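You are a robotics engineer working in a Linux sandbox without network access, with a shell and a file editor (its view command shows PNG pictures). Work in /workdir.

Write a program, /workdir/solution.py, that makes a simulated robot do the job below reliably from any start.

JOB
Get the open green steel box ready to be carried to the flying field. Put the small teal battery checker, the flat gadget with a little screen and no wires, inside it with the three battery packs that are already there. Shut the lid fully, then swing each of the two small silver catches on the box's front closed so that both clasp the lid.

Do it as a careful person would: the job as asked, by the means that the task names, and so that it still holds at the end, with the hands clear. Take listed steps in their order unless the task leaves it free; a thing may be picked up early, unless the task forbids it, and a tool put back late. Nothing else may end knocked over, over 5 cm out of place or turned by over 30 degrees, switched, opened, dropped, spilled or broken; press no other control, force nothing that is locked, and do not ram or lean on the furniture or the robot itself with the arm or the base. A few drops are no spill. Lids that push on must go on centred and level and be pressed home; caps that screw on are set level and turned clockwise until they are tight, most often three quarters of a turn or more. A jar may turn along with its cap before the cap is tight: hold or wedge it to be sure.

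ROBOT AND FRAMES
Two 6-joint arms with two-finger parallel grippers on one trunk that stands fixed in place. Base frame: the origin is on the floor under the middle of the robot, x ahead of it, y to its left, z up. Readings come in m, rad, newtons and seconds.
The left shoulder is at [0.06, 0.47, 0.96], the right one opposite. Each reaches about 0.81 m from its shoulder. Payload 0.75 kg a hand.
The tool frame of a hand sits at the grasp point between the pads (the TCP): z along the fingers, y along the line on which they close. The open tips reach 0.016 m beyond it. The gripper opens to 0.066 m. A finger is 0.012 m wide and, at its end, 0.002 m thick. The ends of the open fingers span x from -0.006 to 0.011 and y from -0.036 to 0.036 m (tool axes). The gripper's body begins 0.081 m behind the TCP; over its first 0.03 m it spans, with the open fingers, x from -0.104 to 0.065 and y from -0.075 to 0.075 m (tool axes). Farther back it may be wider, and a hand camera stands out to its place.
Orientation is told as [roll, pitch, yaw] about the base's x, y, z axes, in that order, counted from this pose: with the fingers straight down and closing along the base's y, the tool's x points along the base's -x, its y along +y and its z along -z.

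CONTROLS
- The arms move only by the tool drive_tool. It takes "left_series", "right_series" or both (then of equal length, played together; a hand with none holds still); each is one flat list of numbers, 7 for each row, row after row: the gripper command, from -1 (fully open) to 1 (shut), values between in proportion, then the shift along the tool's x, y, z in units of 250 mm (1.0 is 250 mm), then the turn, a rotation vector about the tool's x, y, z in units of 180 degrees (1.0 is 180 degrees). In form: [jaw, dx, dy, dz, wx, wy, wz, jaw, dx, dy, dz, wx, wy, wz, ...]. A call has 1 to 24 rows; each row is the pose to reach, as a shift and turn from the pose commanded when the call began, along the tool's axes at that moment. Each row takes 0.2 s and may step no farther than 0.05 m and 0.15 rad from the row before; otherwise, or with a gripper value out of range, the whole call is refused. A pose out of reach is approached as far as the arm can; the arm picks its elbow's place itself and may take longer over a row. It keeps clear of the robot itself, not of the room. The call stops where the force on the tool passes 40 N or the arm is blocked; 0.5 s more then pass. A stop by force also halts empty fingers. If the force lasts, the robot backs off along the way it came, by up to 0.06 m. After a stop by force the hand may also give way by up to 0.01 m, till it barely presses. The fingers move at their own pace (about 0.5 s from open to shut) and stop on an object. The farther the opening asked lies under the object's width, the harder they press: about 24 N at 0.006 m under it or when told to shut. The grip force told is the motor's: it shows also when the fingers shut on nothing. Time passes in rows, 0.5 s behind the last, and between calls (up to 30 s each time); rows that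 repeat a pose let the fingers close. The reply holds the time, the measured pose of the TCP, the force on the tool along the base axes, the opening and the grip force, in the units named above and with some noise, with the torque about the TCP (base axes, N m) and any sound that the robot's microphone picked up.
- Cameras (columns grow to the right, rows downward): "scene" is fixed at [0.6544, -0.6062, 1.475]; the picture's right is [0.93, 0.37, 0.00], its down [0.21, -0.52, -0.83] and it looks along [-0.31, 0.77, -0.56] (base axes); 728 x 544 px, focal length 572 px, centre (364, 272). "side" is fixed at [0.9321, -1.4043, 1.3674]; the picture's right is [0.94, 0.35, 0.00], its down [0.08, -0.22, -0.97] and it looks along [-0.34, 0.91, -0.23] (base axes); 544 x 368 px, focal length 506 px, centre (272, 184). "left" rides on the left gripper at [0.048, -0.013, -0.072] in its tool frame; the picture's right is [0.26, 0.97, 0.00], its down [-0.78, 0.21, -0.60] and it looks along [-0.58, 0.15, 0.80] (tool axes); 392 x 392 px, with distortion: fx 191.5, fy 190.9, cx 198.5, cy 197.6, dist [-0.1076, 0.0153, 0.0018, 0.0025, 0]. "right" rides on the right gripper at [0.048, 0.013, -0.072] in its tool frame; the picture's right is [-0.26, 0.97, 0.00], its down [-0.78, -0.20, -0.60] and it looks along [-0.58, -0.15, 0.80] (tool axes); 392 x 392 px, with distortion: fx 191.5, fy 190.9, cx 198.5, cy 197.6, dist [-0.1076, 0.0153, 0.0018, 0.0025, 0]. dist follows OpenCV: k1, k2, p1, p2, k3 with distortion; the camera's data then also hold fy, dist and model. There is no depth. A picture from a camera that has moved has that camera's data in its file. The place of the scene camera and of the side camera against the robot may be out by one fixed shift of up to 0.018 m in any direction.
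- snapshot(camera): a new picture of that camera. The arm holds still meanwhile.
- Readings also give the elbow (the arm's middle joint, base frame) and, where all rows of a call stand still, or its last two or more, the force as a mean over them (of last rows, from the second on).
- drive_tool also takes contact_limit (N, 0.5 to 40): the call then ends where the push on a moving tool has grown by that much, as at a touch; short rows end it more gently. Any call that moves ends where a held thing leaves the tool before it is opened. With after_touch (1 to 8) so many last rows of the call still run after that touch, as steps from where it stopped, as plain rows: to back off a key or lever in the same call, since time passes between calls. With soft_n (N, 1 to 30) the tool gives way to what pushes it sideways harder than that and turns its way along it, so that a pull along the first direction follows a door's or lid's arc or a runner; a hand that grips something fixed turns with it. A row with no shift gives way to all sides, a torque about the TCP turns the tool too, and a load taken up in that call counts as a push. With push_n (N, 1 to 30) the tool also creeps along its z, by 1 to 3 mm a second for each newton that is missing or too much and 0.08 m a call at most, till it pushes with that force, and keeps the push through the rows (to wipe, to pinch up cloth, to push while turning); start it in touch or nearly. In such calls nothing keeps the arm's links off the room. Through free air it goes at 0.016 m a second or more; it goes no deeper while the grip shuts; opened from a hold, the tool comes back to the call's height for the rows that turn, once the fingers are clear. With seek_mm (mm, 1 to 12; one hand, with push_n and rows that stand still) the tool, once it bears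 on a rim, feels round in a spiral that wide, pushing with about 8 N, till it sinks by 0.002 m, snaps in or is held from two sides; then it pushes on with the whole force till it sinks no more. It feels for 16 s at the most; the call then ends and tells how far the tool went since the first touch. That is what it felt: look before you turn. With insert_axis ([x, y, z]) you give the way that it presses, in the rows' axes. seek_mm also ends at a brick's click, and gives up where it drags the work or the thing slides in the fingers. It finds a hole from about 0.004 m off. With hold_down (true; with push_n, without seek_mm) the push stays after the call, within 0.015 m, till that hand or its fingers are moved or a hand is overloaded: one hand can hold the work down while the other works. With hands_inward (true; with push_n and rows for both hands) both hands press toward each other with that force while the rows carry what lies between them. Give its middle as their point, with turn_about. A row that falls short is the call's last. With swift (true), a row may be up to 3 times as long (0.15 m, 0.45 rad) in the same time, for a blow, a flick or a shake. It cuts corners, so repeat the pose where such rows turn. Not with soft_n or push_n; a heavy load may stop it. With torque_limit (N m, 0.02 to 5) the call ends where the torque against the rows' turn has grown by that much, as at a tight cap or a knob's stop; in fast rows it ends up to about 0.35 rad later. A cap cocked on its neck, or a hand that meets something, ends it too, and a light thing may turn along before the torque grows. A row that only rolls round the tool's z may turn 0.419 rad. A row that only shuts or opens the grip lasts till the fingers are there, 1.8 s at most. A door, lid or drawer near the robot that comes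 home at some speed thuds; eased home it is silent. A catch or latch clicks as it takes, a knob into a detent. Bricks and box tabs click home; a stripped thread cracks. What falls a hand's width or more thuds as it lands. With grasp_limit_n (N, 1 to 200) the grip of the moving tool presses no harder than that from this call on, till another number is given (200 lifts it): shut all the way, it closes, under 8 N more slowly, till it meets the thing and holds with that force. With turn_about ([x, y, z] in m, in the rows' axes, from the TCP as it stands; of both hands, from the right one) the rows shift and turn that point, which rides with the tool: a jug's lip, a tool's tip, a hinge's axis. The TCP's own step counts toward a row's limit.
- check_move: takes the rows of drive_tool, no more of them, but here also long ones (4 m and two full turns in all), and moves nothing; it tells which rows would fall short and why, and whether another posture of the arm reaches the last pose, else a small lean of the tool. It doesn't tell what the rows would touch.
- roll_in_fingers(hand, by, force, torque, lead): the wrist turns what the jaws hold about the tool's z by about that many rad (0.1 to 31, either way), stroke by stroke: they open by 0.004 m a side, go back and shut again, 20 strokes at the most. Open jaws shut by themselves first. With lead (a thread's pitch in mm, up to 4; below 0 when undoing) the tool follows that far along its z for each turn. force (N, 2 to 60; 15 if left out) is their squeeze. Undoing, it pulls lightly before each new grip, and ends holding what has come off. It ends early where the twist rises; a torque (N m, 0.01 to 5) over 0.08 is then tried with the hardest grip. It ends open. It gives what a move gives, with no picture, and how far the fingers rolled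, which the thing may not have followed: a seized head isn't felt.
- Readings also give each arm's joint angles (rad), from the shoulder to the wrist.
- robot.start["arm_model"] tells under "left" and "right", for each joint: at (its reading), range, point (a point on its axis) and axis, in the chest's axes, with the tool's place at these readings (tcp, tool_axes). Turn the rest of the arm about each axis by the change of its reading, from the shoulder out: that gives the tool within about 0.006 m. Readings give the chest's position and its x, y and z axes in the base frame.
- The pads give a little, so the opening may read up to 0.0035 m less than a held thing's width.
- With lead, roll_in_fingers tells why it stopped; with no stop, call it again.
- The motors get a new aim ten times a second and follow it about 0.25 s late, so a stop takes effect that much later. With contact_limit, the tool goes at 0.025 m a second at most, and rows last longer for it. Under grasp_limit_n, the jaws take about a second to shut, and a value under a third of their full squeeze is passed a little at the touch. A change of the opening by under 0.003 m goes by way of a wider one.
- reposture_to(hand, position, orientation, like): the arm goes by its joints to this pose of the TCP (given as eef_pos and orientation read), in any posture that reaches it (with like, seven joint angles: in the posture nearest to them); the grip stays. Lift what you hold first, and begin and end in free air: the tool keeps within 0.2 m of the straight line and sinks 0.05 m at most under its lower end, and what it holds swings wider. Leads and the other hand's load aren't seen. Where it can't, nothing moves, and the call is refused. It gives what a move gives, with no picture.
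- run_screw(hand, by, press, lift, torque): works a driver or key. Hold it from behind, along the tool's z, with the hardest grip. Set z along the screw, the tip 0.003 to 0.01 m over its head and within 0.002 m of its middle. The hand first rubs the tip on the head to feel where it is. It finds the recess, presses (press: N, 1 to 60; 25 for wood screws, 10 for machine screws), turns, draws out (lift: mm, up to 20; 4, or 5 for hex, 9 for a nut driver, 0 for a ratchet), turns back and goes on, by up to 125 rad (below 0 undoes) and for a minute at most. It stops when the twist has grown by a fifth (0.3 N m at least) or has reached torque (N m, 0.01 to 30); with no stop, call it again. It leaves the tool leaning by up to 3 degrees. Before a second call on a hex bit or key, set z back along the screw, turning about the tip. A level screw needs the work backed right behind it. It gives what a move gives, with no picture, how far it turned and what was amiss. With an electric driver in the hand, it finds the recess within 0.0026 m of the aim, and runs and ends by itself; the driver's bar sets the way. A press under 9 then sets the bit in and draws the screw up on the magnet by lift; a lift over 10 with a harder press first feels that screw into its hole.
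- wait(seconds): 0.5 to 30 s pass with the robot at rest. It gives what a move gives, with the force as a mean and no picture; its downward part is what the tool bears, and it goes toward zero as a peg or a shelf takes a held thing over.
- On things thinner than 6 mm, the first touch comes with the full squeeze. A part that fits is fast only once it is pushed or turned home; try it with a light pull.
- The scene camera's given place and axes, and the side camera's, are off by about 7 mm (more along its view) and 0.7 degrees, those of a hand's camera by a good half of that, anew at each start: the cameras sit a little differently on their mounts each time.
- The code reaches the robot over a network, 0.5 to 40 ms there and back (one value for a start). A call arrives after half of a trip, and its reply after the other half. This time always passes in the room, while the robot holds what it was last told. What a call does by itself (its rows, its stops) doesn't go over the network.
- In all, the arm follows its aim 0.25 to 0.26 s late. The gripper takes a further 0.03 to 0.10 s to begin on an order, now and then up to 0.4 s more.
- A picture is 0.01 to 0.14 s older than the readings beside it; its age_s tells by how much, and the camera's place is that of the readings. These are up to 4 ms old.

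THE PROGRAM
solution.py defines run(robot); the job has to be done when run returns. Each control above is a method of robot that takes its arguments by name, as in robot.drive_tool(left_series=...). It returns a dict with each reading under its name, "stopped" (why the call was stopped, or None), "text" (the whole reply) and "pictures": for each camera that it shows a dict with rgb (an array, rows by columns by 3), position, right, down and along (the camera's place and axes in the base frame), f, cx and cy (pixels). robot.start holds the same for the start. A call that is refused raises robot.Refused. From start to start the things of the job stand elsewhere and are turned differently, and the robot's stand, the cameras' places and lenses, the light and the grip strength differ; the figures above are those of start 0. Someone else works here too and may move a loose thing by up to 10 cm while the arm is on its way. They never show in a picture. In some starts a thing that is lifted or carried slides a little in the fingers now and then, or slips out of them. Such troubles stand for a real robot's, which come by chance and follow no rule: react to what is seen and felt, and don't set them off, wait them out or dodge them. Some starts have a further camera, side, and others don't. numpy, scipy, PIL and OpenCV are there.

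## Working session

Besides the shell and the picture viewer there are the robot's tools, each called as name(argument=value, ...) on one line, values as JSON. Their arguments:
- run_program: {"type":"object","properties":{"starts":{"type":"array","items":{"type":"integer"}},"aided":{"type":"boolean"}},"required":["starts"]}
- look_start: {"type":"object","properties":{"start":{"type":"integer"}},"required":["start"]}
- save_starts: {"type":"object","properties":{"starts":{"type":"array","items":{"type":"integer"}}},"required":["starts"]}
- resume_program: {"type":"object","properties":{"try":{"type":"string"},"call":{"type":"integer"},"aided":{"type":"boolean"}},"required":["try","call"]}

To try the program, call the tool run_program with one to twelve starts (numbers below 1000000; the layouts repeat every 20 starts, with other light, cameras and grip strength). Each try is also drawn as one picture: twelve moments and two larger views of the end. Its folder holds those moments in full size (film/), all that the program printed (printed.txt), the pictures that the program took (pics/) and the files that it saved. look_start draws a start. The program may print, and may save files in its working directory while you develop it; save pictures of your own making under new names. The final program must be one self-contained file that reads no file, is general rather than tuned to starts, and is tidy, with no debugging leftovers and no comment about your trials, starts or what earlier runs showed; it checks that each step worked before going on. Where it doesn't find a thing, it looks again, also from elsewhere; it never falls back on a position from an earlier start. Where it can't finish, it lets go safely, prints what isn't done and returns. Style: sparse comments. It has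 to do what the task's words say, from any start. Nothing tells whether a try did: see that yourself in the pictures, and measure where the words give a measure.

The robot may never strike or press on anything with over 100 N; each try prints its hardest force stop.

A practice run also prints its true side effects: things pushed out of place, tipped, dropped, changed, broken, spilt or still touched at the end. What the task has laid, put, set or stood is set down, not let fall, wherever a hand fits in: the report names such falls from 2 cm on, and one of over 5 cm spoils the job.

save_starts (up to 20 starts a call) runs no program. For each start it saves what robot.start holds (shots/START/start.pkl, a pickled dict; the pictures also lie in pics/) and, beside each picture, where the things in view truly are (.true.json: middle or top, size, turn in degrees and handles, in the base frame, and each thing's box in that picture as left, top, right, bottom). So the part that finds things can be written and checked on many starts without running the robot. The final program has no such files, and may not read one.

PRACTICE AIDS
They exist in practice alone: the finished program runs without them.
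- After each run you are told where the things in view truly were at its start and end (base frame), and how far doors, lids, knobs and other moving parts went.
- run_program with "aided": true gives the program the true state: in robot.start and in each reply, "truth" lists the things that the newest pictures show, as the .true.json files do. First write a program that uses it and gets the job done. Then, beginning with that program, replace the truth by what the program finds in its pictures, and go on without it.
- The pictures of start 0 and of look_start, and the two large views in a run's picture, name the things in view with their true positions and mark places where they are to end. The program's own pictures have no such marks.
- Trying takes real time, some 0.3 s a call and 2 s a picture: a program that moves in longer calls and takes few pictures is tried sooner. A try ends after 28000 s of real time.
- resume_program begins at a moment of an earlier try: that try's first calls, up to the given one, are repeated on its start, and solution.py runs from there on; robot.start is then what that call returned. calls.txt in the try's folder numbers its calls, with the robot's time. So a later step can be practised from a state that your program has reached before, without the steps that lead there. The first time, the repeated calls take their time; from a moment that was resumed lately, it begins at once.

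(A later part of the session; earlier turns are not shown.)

```bash
cd /workdir && ls && wc -l src/* && cat src/b_vision.py src/c_things.py
```

```text
build.sh
camvar.py
dev
final.sh
pics
runs
shots
solution.py
src
start0
summ.py
v
  183 src/a_geom.py
  206 src/b_vision.py
  105 src/c_things.py
   55 src/c_zhand.py
   54 src/d_est.py
   34 src/d_zroom.py
  259 src/e_arm.py
  198 src/f_plans.py
  455 src/g_job.py
 1549 total
# ------------------------------------------------------------------ vision

class View:
    """A picture with its camera."""

    def __init__(self, picture):
        self.rgb = np.asarray(picture["rgb"], np.float32)[:, :, :3]
        self.size = np.array(self.rgb.shape[1::-1])
        u, _, vt = np.linalg.svd(np.column_stack([picture["right"], picture["down"], picture["along"]]))
        self.pose = pose(picture["position"], u @ vt)
        self.f = np.array([picture["f"], picture.get("fy", picture["f"])])
        self.centre = np.array([picture["cx"], picture["cy"]]) - 0.5
        self.dist = np.asarray(picture.get("dist", np.zeros(5)), float)
        self.hidden = np.zeros(self.rgb.shape[:2], np.float32)
        self.box = None  # the box's pose in the camera's frame, once it is known
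        smooth = cv2.GaussianBlur(self.rgb, (0, 0), 0.8)
        self.tone = np.sqrt(smooth + 4)
        r, g, b = np.log(smooth + 6).transpose(2, 0, 1)
        self.green = np.clip((np.minimum(g - r, g - b) + 0.06) / 0.18, 0, 1)
        self.teal = np.clip((np.minimum(g, b) - r - 0.08) / 0.3, 0, 1)
        self.surely_teal = (self.teal > 0.45) & (b - g < 0.42 * (g - r)) & (g - b < 0.06 * (g - r)) & (g > 3.5)

    def project(self, P):
        depth = np.maximum(P[..., 2], 1e-3)
        x, y = P[..., 0] / depth, P[..., 1] / depth
        k1, k2, p1, p2, k3 = self.dist
        r2 = np.minimum(x * x + y * y, 4)
        gain = 1 + r2 * (k1 + r2 * (k2 + r2 * k3))
        u = x * gain + 2 * p1 * x * y + p2 * (r2 + 2 * x * x)
        v = y * gain + 2 * p2 * x * y + p1 * (r2 + 2 * y * y)
        return np.stack([u, v], -1) * self.f + self.centre

    def on_plane(self, uv, height):
        """Where the rays of pixels meet a level plane."""
        K = np.array([[self.f[0], 0, self.centre[0]], [0, self.f[1], self.centre[1]], [0, 0, 1]])
        xy = cv2.undistortPoints(np.asarray(uv, float).reshape(-1, 1, 2), K, self.dist).reshape(-1, 2)
        rays = np.column_stack([xy, np.ones(len(xy))]) @ self.pose[:3, :3].T
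        eye = self.pose[:3, 3]
        return eye + rays * ((height - eye[2]) / np.minimum(rays[:, 2], -1e-3))[:, None]

    def shows(self, uv, margin=3):
        inside = ((uv > margin) & (uv < self.size - 1 - margin)).all(-1)
        return inside & (sample(self.hidden, uv) < 0.1)

    def off_bench(self, point):
        """Whether something else than the bench's warm brown shows at a point."""
        uv = self.project(carry(inverse(self.pose), [point]))
        red, green, blue = sample(self.tone, uv)[0]
        return bool(self.shows(uv)[0]) and (red < 1.04 * blue or red < 0.99 * green)


def sample(image, uv):
    flat = uv.reshape(-1, 2).astype(np.float32)
    grid = np.vstack([flat, np.zeros((1024 - len(flat) % 1024, 2), np.float32)]).reshape(-1, 1024, 2)
    out = cv2.remap(image, grid, None, cv2.INTER_LINEAR, borderMode=cv2.BORDER_REPLICATE)
    return out.reshape(-1, *image.shape[2:])[:len(flat)].reshape(uv.shape[:-1] + image.shape[2:])


def panel(low, high, T=np.eye(4)):
    """A rectangle between two corners that share one coordinate: a corner and two sides."""
    sides = np.diag(np.subtract(high, low))
    return np.vstack([carry(T, low), sides[sides.any(1)] @ T[:3, :3].T])


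def faces(low, high, T=np.eye(4)):
    """A block's four walls, its bottom and its top."""
    (x0, y0, z0), (x1, y1, z1) = low, high
    return [panel(a, b, T) for a, b in ((low, (x1, y0, z1)), ((x0, y1, z0), high), (low, (x0, y1, z1)),
                                        ((x1, y0, z0), high), (low, (x1, y1, z0)), ((x0, y0, z1), high))]


class Shape:
    """Rectangles, each in the thing's own colour (paint 1) or not (paint 0), padded by a rounding."""

    def __init__(self, colour, painted, bare, rounding=0.0):
        self.colour, self.rounding = colour, rounding
        self.panels = np.array(painted + bare)
        self.paint = np.r_[np.ones(len(painted)), np.zeros(len(bare) + 1)]

    def cast(self, eye, points):
        corner, rays = self.panels[:, 0], points - eye
        normal = np.cross(self.panels[:, 1], self.panels[:, 2])
        t = ((corner - eye) * normal).sum(1) / (rays @ normal.T + 1e-15)
        hit = t > 0
        for side in (self.panels[:, 1], self.panels[:, 2]):
            side = side / (side**2).sum(1)[:, None]
            along = ((eye - corner) * side).sum(1) + t * (rays @ side.T)
            hit &= (along >= 0) & (along <= 1)
        t = np.where(hit, t, np.inf)
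        return np.where(hit.any(1), t.argmin(1), -1), t.min(1)

    def edges(self, view, M):
        """Visible edge points, their pixels and normals, and how the paint changes across them."""
        eye = inverse(M)[:3, 3]
        sides = {tuple(np.round(2 * p + d, 4)): (p, d) for a, u, w in self.panels
                 for p, d in ((a, u), (a, w), (a + u, w), (a + w, u))}
        P, D = [], []
        for p, d in sides.values():
            n = int(np.clip(np.linalg.norm(d) * view.f[0] / np.linalg.norm(p + d / 2 - eye) / 3, 2, 70))
            P.append(p + d * ((np.arange(n) + 0.5) / n)[:, None])
            D.append(np.tile(unit(d), (n, 1)))
        P, D = np.vstack(P), np.vstack(D)
        far = np.linalg.norm(P - eye, axis=1)
        across = np.cross(P - eye, D)
        broadside = np.linalg.norm(across, axis=1) / far
        across *= (1.5 / view.f[0] / (broadside + 1e-9))[:, None]
        before, after = self.cast(eye, P - across)[0], self.cast(eye, P + across)[0]
        keep = ((1 - self.cast(eye, P)[1]) * far < 0.002) & (before != after) & (broadside > 0.15)
        change = self.paint[after] - self.paint[before]
        keep &= (carry(M, P)[:, 2] > 0.02) & ((change != 0) | (self.rounding == 0))
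        P, D, across, change = P[keep], D[keep], across[keep], change[keep]
        P = P - across * (change * self.rounding / np.linalg.norm(across, axis=1))[:, None]
        uv = view.project(carry(M, P))
        normal = (view.project(carry(M, P + D * 1e-3)) - uv)[:, ::-1] * [-1, 1]
        normal /= np.linalg.norm(normal, axis=1)[:, None] + 1e-12
        normal *= np.sign(((view.project(carry(M, P + across)) - uv) * normal).sum(1))[:, None]
        return P, uv, normal, change


def peak_offsets(response, offsets, reach):
    """For each row the offset and height of its peak, nearer ones preferred."""
    best = (response * np.exp(-0.5 * (offsets / reach)**2)).argmax(1)
    rows, k = np.arange(len(best)), np.clip(best, 1, len(offsets) - 2)
    a, b, c = response[rows, k - 1], response[rows, k], response[rows, k + 1]
    fine = np.clip(0.5 * (a - c) / np.minimum(a - 2 * b + c, -1e-6), -1, 1)
    return offsets[k] + fine * (offsets[1] - offsets[0]), b * (best == k)


def best_aim(view, shape, M, span):
    """The turn of the camera, within span, that lays the shape's outline best on its colour."""
    P, uv, normal, change = shape.edges(view, M)
    keep = (change != 0) & (np.abs(uv - view.size / 2) < view.size / 2 + 30).all(1)
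    colour = cv2.GaussianBlur(getattr(view, shape.colour), (0, 0), 2)
    pan = np.linspace(-span, span, 2 * int(span * view.f[0] / 3.5) + 3)
    turns = np.array([turn(w) for w in itertools.product(pan, pan, np.linspace(-0.7, 0.7, 5) * span)])
    uv = view.project(carry(M, P[keep]) @ turns.transpose(0, 2, 1))
    step = sample(colour, uv + 4 * normal[keep]) - sample(colour, uv - 4 * normal[keep])
    return pose(R=turns[(step * change[keep] * view.shows(uv)).sum(1).argmax()]) @ M


class Fit:
    """A shape laid on a picture's edges: its pose M in the camera, covariance and share of edges found."""

    def __init__(self, view, shape, M, prior, span=0.0, reaches=(10, 8, 6, 5, 4, 3, 3, 2.5, 2.5)):
        expected, weight = M, np.linalg.inv(prior)
        self.M, self.cov, self.share, self.count = M, prior, 0.0, 0
        if span:
            M = best_aim(view, shape, M, span)
        for reach in reaches:
            P, uv, normal, change = shape.edges(view, M)
            keep = view.shows(uv, 4) & ((change != 0) | (reach < 4))
            if keep.sum() < 12:
                return
            P, uv, normal, change = P[keep], uv[keep], normal[keep], change[keep]
            offsets = np.arange(-reach - 2, reach + 2.01, 0.5)
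            probes = uv[:, None] + normal[:, None] * offsets[None, :, None]
            colour, tone = sample(getattr(view, shape.colour), probes), sample(view.tone, probes)
            step = np.maximum((colour[:, 8:] - colour[:, :-8]) * change[:, None], 0)
            slope = np.linalg.norm(tone[:, 5:-3] - tone[:, 3:-5], axis=2)
            if reach >= 4:
                response = step * np.sqrt(np.minimum(slope, 1.5)) / 0.2
            else:
                response = slope * np.where(change[:, None] != 0, np.minimum(step * 3, 1), 0.6) / 0.12
            found, height = peak_offsets(response * view.shows(probes[:, 4:-4], 0), offsets[4:-4], reach)
            trust = np.clip(height - 0.5, 0, 1) * np.where(change != 0, 1, 0.4)
            target = uv + normal * found[:, None]

            def miss(x):
                return ((view.project(carry(M @ twist_pose(x), P)) - target) * normal).sum(1)

            for _ in range(3):
                r, J = miss(np.zeros(6)), jacobian(miss, 6)
                w = trust / (1 + (3 * r / reach)**2)**2 / (reach / 2)**2
                H = J.T @ (J * w[:, None]) + weight
                M = M @ twist_pose(-np.linalg.solve(H, J.T @ (w * r) + weight @ twist(inverse(expected) @ M)))
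        self.M, self.cov = M, np.linalg.inv(H)
        self.count = int(((np.abs(r) < 1.5) & (trust > 0.2) & (change != 0)).sum())
        self.share = self.count / max((change != 0).sum(), 1)


def climb(score, guess, steps):
    """The best score near a guess, and where it is."""
    guess = np.array(guess, float)
    best = score(guess)
    for size in (1, 0.5, 0.25, 0.125):
        for _ in range(12):
            near = [guess + s * size * e for e in np.diag(steps) for s in (1, -1)]
            scores = [score(n) for n in near]
            if max(scores) <= best:
                break
            best, guess = max(scores), near[int(np.argmax(scores))]
    return best, guess


def patches(mask, least):
    """Convex outlines of a mask's patches, largest first."""
    outlines = cv2.findContours(mask.astype(np.uint8), cv2.RETR_EXTERNAL, cv2.CHAIN_APPROX_SIMPLE)[0]
    outlines = sorted((c for c in outlines if cv2.contourArea(c) >= least), key=cv2.contourArea, reverse=True)
    return [cv2.convexHull(c)[:, 0].astype(np.float32) for c in outlines]


def middle(outline):
    m = cv2.moments(outline)
    return m["m10"] / m["m00"], m["m01"] / m["m00"]


# ------------------------------------------------------------------ things
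# Box frame: origin under its middle, x to the right along its front, y toward the hinge.
# Checker frame: origin in the middle of its body, x along its length, z through its screen.

BOX = np.array([0.15, 0.0903, 0.109])
HINGE = np.array([0, 0.092, 0.111])
LID_OPEN = np.radians(105)
TAB = np.array([0, -0.112, 0.112])
CATCH = np.array([0.0925, -0.097, 0.076])
CLASPED = np.radians(6.5)
CHECKER = np.array([0.033, 0.022, 0.0075])
ABOUT = pose(R=turn(Z * np.pi))


def lid_pose(angle):
    return pose(HINGE, turn(-X * angle)) @ pose(-HINGE)


def catch_pose(side, angle):
    """A catch's frame: origin on its pivot, z along its hook. Side is -1 for the left one, else 1."""
    return pose(CATCH * [side, 1, 1], turn(Y * side * angle))


def box_shape(lid):
    x, y, z = BOX
    L = lid_pose(lid)
    painted = faces((-x, -y, 0), BOX)[:4] + faces((-0.151, -0.0912, 0.1103), (0.151, 0.0889, 0.116), L) + [
        panel((-x, -y, 0.003), (x, y, 0.003)), panel((-0.0353, -0.1113, 0.1135), (0.0353, -0.0912, 0.1135), L)]
    label = panel((-0.049, -y - 3e-4, 0.0384), (0.049, -y - 3e-4, 0.0745))
    return Shape("green", painted, [label])


def checker_shape(rounding=0.003):
    return Shape("teal", faces(rounding - CHECKER, CHECKER - rounding), [], rounding)


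def spot_box(view, lid):
    """Flat poses at which the box covers most green and least else in a view, best first."""
    mask = cv2.morphologyEx(np.uint8(view.green * (1 - view.hidden) > 0.7), cv2.MORPH_OPEN, np.ones((5, 5)))
    found = patches(cv2.morphologyEx(mask, cv2.MORPH_CLOSE, np.ones((11, 11))), 600)
    if not found:
        return []
    gain = cv2.resize((view.green - 0.35) * (1 - view.hidden), None, fx=0.25, fy=0.25, interpolation=cv2.INTER_AREA)
    parts = corners(BOX * [-1, -1, 0], BOX), carry(lid_pose(lid), corners(BOX * [-1, -1, 1], BOX))
    to_camera = inverse(view.pose)

    def score(g):
        cover = np.zeros(gain.shape, np.uint8)
        M = to_camera @ flat_pose(g[0], g[1], BENCH, g[2])
        for part in parts:
            uv = np.clip((view.project(carry(M, part)) + 0.5) / 4 - 0.5, -2000, 2000)
            cv2.fillConvexPoly(cover, cv2.convexHull((uv * 16).astype(np.int32)), 1, shift=4)
        return float(gain[cover > 0].sum())

    x, y, _ = view.on_plane(middle(found[0]), BENCH + 0.1)[0]
    near = np.linspace(-0.15, 0.15, 7)
    guesses = sorted(itertools.product(x + near, y + near, np.arange(18) * np.pi / 9), key=score)[-4:]
    results = sorted((climb(score, g, (0.025, 0.025, 0.17)) for g in guesses), key=lambda item: -item[0])
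    return [flat_pose(g[0], g[1], BENCH, g[2]) for _, g in results]


def spot_checkers(view, ground):
    """Teal patches as (how well the checker's outline matches, from 0 to 1; its flat pose), best first."""
    mask = cv2.morphologyEx(np.uint8(view.surely_teal & (view.hidden < 0.5)), cv2.MORPH_CLOSE, np.ones((5, 5)))
    to_camera, body, height = inverse(view.pose), corners(0.001 - CHECKER, CHECKER - 0.001), ground + CHECKER[2]
    results = []
    for outline in patches(mask, 30)[:12]:
        x, y, _ = view.on_plane(middle(outline), height)[0]
        if np.hypot(x, y) > 1.3:
            continue

        def overlap(g):
            uv = view.project(carry(to_camera @ flat_pose(g[0], g[1], height, g[2]), body))
            model = cv2.convexHull(uv.astype(np.float32))
            both = cv2.intersectConvexConvex(outline, model)[0]
            return both / (cv2.contourArea(outline) + cv2.contourArea(model) - both)

        guess = max(((x, y, yaw) for yaw in np.arange(8) * np.pi / 8), key=overlap)
        match, g = climb(overlap, guess, (0.004, 0.004, 0.2))
        results.append((match, flat_pose(g[0], g[1], height, g[2])))
    return sorted(results, key=lambda item: -item[0])


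def checker_mask(view, M, spare=0.0):
    """The pixels that the checker covers at M in the camera's frame."""
    uv = view.project(carry(M, corners(-CHECKER - spare, CHECKER + spare))).clip(-2000, 2000)
    return cv2.fillConvexPoly(np.zeros_like(view.hidden), cv2.convexHull(uv.astype(np.int32)), 1)


def catch_angle(view, side):
    """The angle at which a catch's bare metal shows against the box's paint, or None."""
    points = np.mgrid[-0.0145:0.02:0.002, 0:1, -0.035:0.054:0.002].reshape(3, -1).T
    gap = distance([block((-0.007, -1, -0.028), (0.012, 1, 0.009)), block((0.005, -1, 0), (0.012, 1, 0.046)),
                    block((-0.008, -1, 0.04), (0.012, 1, 0.046))], points)
    metal, paint = gap < 0, (gap > 0.002) & (gap < 0.007)
    best, found, near = 0.35, None, np.linspace(-0.0036, 0.0036, 7)
    for angle, across, up in itertools.product(np.radians(np.r_[-6:12, 12:70:3]), near, near):
        uv = view.project(carry(view.box @ shifted(catch_pose(side, angle), (across, 0, up)), points * [side, 1, 1]))
        green = sample(view.green, uv)
        contrast = green[paint].mean() - green[metal].mean()
        if contrast > best and view.shows(uv[metal]).mean() > 0.85:
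            best, found = contrast, angle
    return found
```

```bash
cd /workdir && cat src/a_geom.py src/c_zhand.py src/d_est.py src/d_zroom.py
```

```text
"""Put the battery checker into the steel box, shut the lid and close both catches."""
import itertools
from collections import namedtuple

import cv2
import numpy as np
from scipy.spatial.distance import cdist

X, Y, Z = np.eye(3)
HANDS = ("left", "right")
BENCH = 0.75  # usual bench height, the first guess for the searches


class Trouble(Exception):
    """A step that cannot be finished."""


class Dropped(Trouble):
    """The checker has left the fingers."""

    def __init__(self, place):
        super().__init__("the checker has left the fingers")
        self.place = place


# ---------------------------------------------------------------- geometry

def unit(v):
    return np.asarray(v, float) / np.linalg.norm(v)


def turn(w):
    return cv2.Rodrigues(np.asarray(w, float))[0]


def turn_vector(R):
    w = np.array([R[2, 1] - R[1, 2], R[0, 2] - R[2, 0], R[1, 0] - R[0, 1]]) / 2
    s, c = np.linalg.norm(w), (np.trace(R) - 1) / 2
    if s < 1e-6:
        return w if c > 0 else cv2.Rodrigues(R)[0].ravel()
    return w * np.arctan2(s, c) / s


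def pose(p=(0, 0, 0), R=np.eye(3)):
    T = np.eye(4)
    T[:3, :3], T[:3, 3] = R, p
    return T


def inverse(T):
    return pose(-T[:3, :3].T @ T[:3, 3], T[:3, :3].T)


def carry(T, points):
    return np.asarray(points, float) @ T[:3, :3].T + T[:3, 3]


def shifted(T, d):
    return pose(T[:3, 3] + d, T[:3, :3])


def backed(T, by):
    return T @ pose(-Z * by)


def twist_pose(x):
    return pose(x[3:], turn(x[:3]))


def twist(T):
    return np.r_[turn_vector(T[:3, :3]), T[:3, 3]]


def axes(z, x):
    z = unit(z)
    x = unit(np.asarray(x, float) - z * np.dot(x, z))
    return np.column_stack([x, np.cross(z, x), z])


def flat_pose(x, y, z, yaw):
    return pose((x, y, z), turn(Z * yaw))


def heading(v):
    return np.arctan2(v[1], v[0])


def wrap(a):
    return (a + np.pi) % (2 * np.pi) - np.pi


def line(A, B, step=0.03, angle=0.1):
    """Poses from A (left out) to B, evenly spaced."""
    d = twist(inverse(A) @ B)
    n = int(np.ceil(max(np.linalg.norm(d[3:]) / step, np.linalg.norm(d[:3]) / angle, 1)))
    return [A @ twist_pose(d * (k + 1) / n) for k in range(n)]


def corners(low, high):
    return np.array(list(itertools.product(*zip(low, high))))


def rim(low, high, T=np.eye(4)):
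    """Points along the edges of a block."""
    ticks = [np.linspace(a, b, int((b - a) / 0.014) + 2) for a, b in zip(low, high)]
    points = np.array(list(itertools.product(*ticks)))
    return carry(T, points[(np.isclose(points, low) | np.isclose(points, high)).sum(1) >= 2])


def block(low, high, T=np.eye(4)):
    return T @ pose(np.add(low, high) / 2), np.subtract(high, low) / 2


def distance(blocks, points):
    """Each point's distance to the nearest block, below zero inside one."""
    frames, halves = (np.array(part) for part in zip(*blocks))
    d = np.abs((points - frames[:, None, :3, 3]) @ frames[:, :3, :3]) - halves[:, None]
    return (np.linalg.norm(np.maximum(d, 0), axis=2) + np.minimum(d.max(2), 0)).min(0)


def jacobian(f, n, h=1e-5):
    f0 = f(np.zeros(n))
    return np.stack([(f(e * h) - f0) / h for e in np.eye(n)], -1)


# -------------------------------------------------------------- kinematics

UPPER, FORE, HAND, CROOK = 0.3059, 0.3, 0.1997, 0.196
LOW = np.array([-2.9, -1.7, 0.42, -2.8, -1.7, -2.9])
HIGH = np.array([2.9, 1.2, 2.95, 2.8, 2.1, 2.9])


class Chain:
    """One arm: waist, shoulder, elbow and a roll-pitch-roll wrist."""

    def __init__(self, start, hand):
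        model = start["arm_model"][hand]
        self.hand = hand
        self.shoulder = np.add(start["chest position"], model["point"][1])
        s = np.sign(model["axis"][0][2])
        self.signs = np.array([s, 1, 1, s, 1, s])

    def joints(self, reply):
        return np.delete(reply[self.hand + "_joint angles"], 2) * self.signs

    def reading(self, reply):
        roll, pitch, yaw = reply[self.hand + "_orientation"]
        R = turn(Z * yaw) @ turn(Y * pitch) @ turn(X * roll) @ np.diag([-1.0, 1, -1])
        return pose(reply[self.hand + "_eef_pos"], R)

    def elbow(self, q):
        lean = q[1] + CROOK
        return self.shoulder + turn(Z * q[0]) @ [np.sin(lean), 0, np.cos(lean)] * UPPER

    def forward(self, q):
        F = turn(Z * q[0]) @ turn(Y * (q[1] + q[2]))
        R = F @ turn(Z * q[3]) @ turn(Y * q[4]) @ turn(Z * q[5])
        return pose(self.elbow(q) + F[:, 2] * FORE + R[:, 2] * HAND, R)

    def solve(self, T, near=None):
        """Joint angles for a tool pose, or None beyond reach."""
        w = T[:3, 3] - T[:3, 2] * HAND - self.shoulder
        d = np.linalg.norm(w)
        if not 0.1 < d < UPPER + FORE:
            return None
        waist = heading(w)
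        lift = np.arccos(w[2] / d) - np.arccos((UPPER**2 + d * d - FORE**2) / (2 * UPPER * d)) - CROOK
        bend = np.pi + CROOK - np.arccos((UPPER**2 + FORE**2 - d * d) / (2 * UPPER * FORE))
        M = (turn(Z * waist) @ turn(Y * (lift + bend))).T @ T[:3, :3]
        both = [np.array([waist, lift, bend, np.arctan2(s * M[1, 2], s * M[0, 2]),
                          s * np.arccos(np.clip(M[2, 2], -1, 1)), np.arctan2(s * M[2, 1], -s * M[2, 0])])
                for s in (1, -1)]
        return both[0] if near is None else min(both, key=lambda q: np.abs(wrap(q - near)).sum())

    @staticmethod
    def load(q):
        """Gravity's moment on shoulder and elbow, about 1 at full stretch."""
        out = q[1] + q[2]
        hand = HAND * (np.sin(out) * np.cos(q[4]) + np.cos(out) * np.cos(q[3]) * np.sin(q[4]))
        outer = 1.5 * FORE * np.sin(out) + 0.5 * hand
        return np.array([0, 2.2 * UPPER * np.sin(q[1] + CROOK) + outer, outer, 0, 0, 0])


# ---------------------------------------------------------------- the hand

FULL_OPEN = 0.066
# Cross-sections of a finger in the tool frame: z, x from and to, y from and to (outward from its pad).
FINGER = np.array([[0.0165, -0.002, 0.0082, 0, 0.0004], [-0.033, -0.021, 0.0165, 0.0056, 0.0278],
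                   [-0.042, -0.0245, 0.024, 0.007, 0.028], [-0.051, -0.028, 0.025, 0.0076, 0.028],
                   [-0.08, -0.022, 0.02, 0.0076, 0.03]])
FINGERTIP = np.array([0.003, 0, 0.0165])
GRIPPER = np.vstack([rim((-0.032, -0.075, -0.115), (0.022, 0.075, -0.078)),
                     rim((-0.036, -0.025, -0.2), (0.028, 0.025, -0.125)),
                     rim((0.046, -0.021, -0.092), (0.065, 0.021, -0.073)),
                     rim((-0.023, -0.022, -0.016), (0.023, 0.022, 0.016), pose((-0.081, 0, -0.116), turn(Y * 0.43)))])


def fingers(width, count=13, back=-0.08):
    """Corners of cross-sections from the tip back, by finger, section and corner."""
    z = np.linspace(FINGER[0, 0], back, count)
    x0, x1, y0, y1 = (np.interp(-z, -FINGER[:, 0], column) for column in FINGER.T[1:])
    one = np.array([[x, y + width / 2, z] for x in (x0, x1) for y in (y0, y1)]).transpose(2, 0, 1)
    return np.array([one, one * [1, -1, 1]])


def swung(held, angle):
    """A checker's pose in the tool frame after its free end has swung down about the fingertips."""
    axis = carry(inverse(held), FINGERTIP - 0.004 * Z)
    return held @ pose(axis, turn(Y * angle)) @ pose(-axis)


def finger_mask(view, M, width):
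    """The pixels that a hand at M in the camera's frame covers."""
    mask = np.zeros(view.hidden.shape, np.uint8)
    for finger in view.project(carry(M, fingers(width))):
        for k in range(len(finger) - 1):
            cv2.fillConvexPoly(mask, cv2.convexHull(finger[k:k + 2].reshape(-1, 2).astype(np.int32)), 1)
    return cv2.dilate(mask, np.ones((5, 5))).astype(np.float32)


def finger_shift(views, M, width):
    """How far the fingers' outline in a hand's pictures lies from where M puts it, in the tool frame."""
    sections = fingers(width, 25, -0.02)
    ends = np.linspace(sections[:, 0, 0], sections[:, 0, 3], 6, axis=1)
    edges = [*sections[:, :, 0], *sections[:, :, 3], *ends]
    points = np.vstack(edges)
    along = np.vstack([np.gradient(views[0].project(carry(M, edge)), axis=0) for edge in edges])
    across = 0.8 * along[:, ::-1] * [-1, 1] / np.linalg.norm(along, axis=1)[:, None]
    shift = np.zeros(3)
    for reach, count in ((0.012, 25), (0.0015, 13)):
        trials = shift + np.array(list(itertools.product(np.linspace(-reach, reach, count), repeat=3)))
        uv = views[0].project(carry(M, points + trials[:, None]))
        contrast = sum(np.linalg.norm(sample(v.tone, uv + across) - sample(v.tone, uv - across), axis=-1)**0.5
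                       for v in views)
        shift = trials[contrast.sum(1).argmax()]
    return shift


# ------------------------------------------------------------- calibration

class Belief:
    """A Kalman filter over each arm's joint offsets, droop and camera mount, and the box's pose."""

    ARM_SPREAD = np.array([25, 15, 20, 50, 25, 45, 8, 8, 7, 7, 7, 4, 4, 4]) * 1e-3
    BOX_AT = slice(28, 32)

    def __init__(self):
        self.x = np.r_[np.zeros(28), 1.2, 0, BENCH, -np.pi / 2]  # the box is out of reach until it is seen
        self.P = np.diag(np.r_[self.ARM_SPREAD, self.ARM_SPREAD, 0.03, 0.03, 0.008, 0.03]**2)

    def part(self, hand, x):
        return (self.x if x is None else x)[14 * HANDS.index(hand):][:14]

    def offsets(self, hand, q, x=None):
        part = self.part(hand, x)
        return part[:6] + Chain.load(q) * np.r_[0, part[6:8], 0, 0, 0]

    def mount(self, hand, x=None):
        return twist_pose(self.part(hand, x)[8:])

    def box(self, x=None):
        return flat_pose(*(self.x if x is None else x)[self.BOX_AT])

    def put_box(self, T):
        self.x[self.BOX_AT] = *T[:3, 3], heading(T[:3, 0])

    def loosen_box(self, shift, angle):
        self.P[self.BOX_AT, self.BOX_AT] += np.diag([shift, shift, 0, angle])**2

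    def loosen_arm(self, hand, angle):
        joints = self.part(hand, np.arange(len(self.x)))[:6]
        self.P[joints, joints] += angle**2

    def spread(self, miss):
        H = jacobian(lambda d: miss(self.x + d), len(self.x))
        return H, H @ self.P @ H.T

    def surprise(self, miss, noise):
        r = miss(self.x)
        return float(np.sqrt(r @ np.linalg.solve(self.spread(miss)[1] + noise, r)))

    def update(self, miss, noise):
        """Learn from a measurement; miss(x) is how far the state x is from explaining it."""
        before = self.x.copy()
        for _ in range(2):
            H, S = self.spread(miss)
            gain = self.P @ H.T @ np.linalg.inv(S + noise)
            self.x = before - gain @ (miss(self.x) + H @ (before - self.x))
        self.P -= gain @ H @ self.P
        self.P = (self.P + self.P.T) / 2


# --------------------------------------------------------------- obstacles

class Room:
    """What the arms have to keep clear of."""

    def __init__(self, belief):
        self.belief, self.lid, self.arms = belief, LID_OPEN, []

    def blocks(self, lid=None):
        B, (x, y, z) = self.belief.box(), BOX + 0.001
        L = B @ lid_pose(self.lid if lid is None else lid)
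        S = pose(np.mean([arm.shoulder for arm in self.arms], axis=0))
        bench = [block((-2, -2, -1), (2, 2, 0), B), block((-2, 0.3, 0), (2, 2, 0.16), B)]
        walls = [block((-x, -y - 0.008, 0), (x, 0.003 - y, z), B), block((-x, y - 0.003, 0), (x, y, z), B),
                 block((-x, -y, 0), (0.003 - x, y, z), B), block((x - 0.003, -y, 0), (x, y, z), B)]
        packs = [block((-0.125, -0.04, 0), (-0.025, y, 0.038), B), block((-0.025, -0.03, 0), (0.05, 0.08, 0.015), B)]
        catches = [block((left, -0.12, 0.045), (left + 0.045, -y, 0.085), B) for left in (-0.1, 0.055)]
        cover = [block((-x, -0.094, 0.108), (x, y, 0.116), L), block((-0.036, TAB[1], 0.11), (0.036, -y, 0.116), L),
                 block((-0.093, -0.104, 0.11), (0.093, -y, 0.116), L)]
        stand = [block((-0.3, -0.61, -0.3), (0.13, 0.61, -0.125), S),
                 block((-0.26, -0.04, -0.2), (-0.16, 0.04, 0.8), S)]
        return bench + walls + packs + catches + cover + stand

    def clearance(self, arm, q, touching=False, lid=None, other=None):
        """The least gap round an arm at q. When touching, its fingertips and their load don't count."""
        points, radii = arm.body(q, touching)
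        gap = (distance(self.blocks(lid) + [block((-0.06, -0.06, -0.2), (0.06, 0.06, 0.03), pose(arm.shoulder))],
                        points) - radii).min()
        far, far_radii = other or arm.other.body()
        if np.linalg.norm(far[far_radii > 0, None] - points[radii > 0], axis=2).min() < 0.5:
            gap = min(gap, (cdist(points, far) - radii[:, None] - far_radii).min())
        return gap
```

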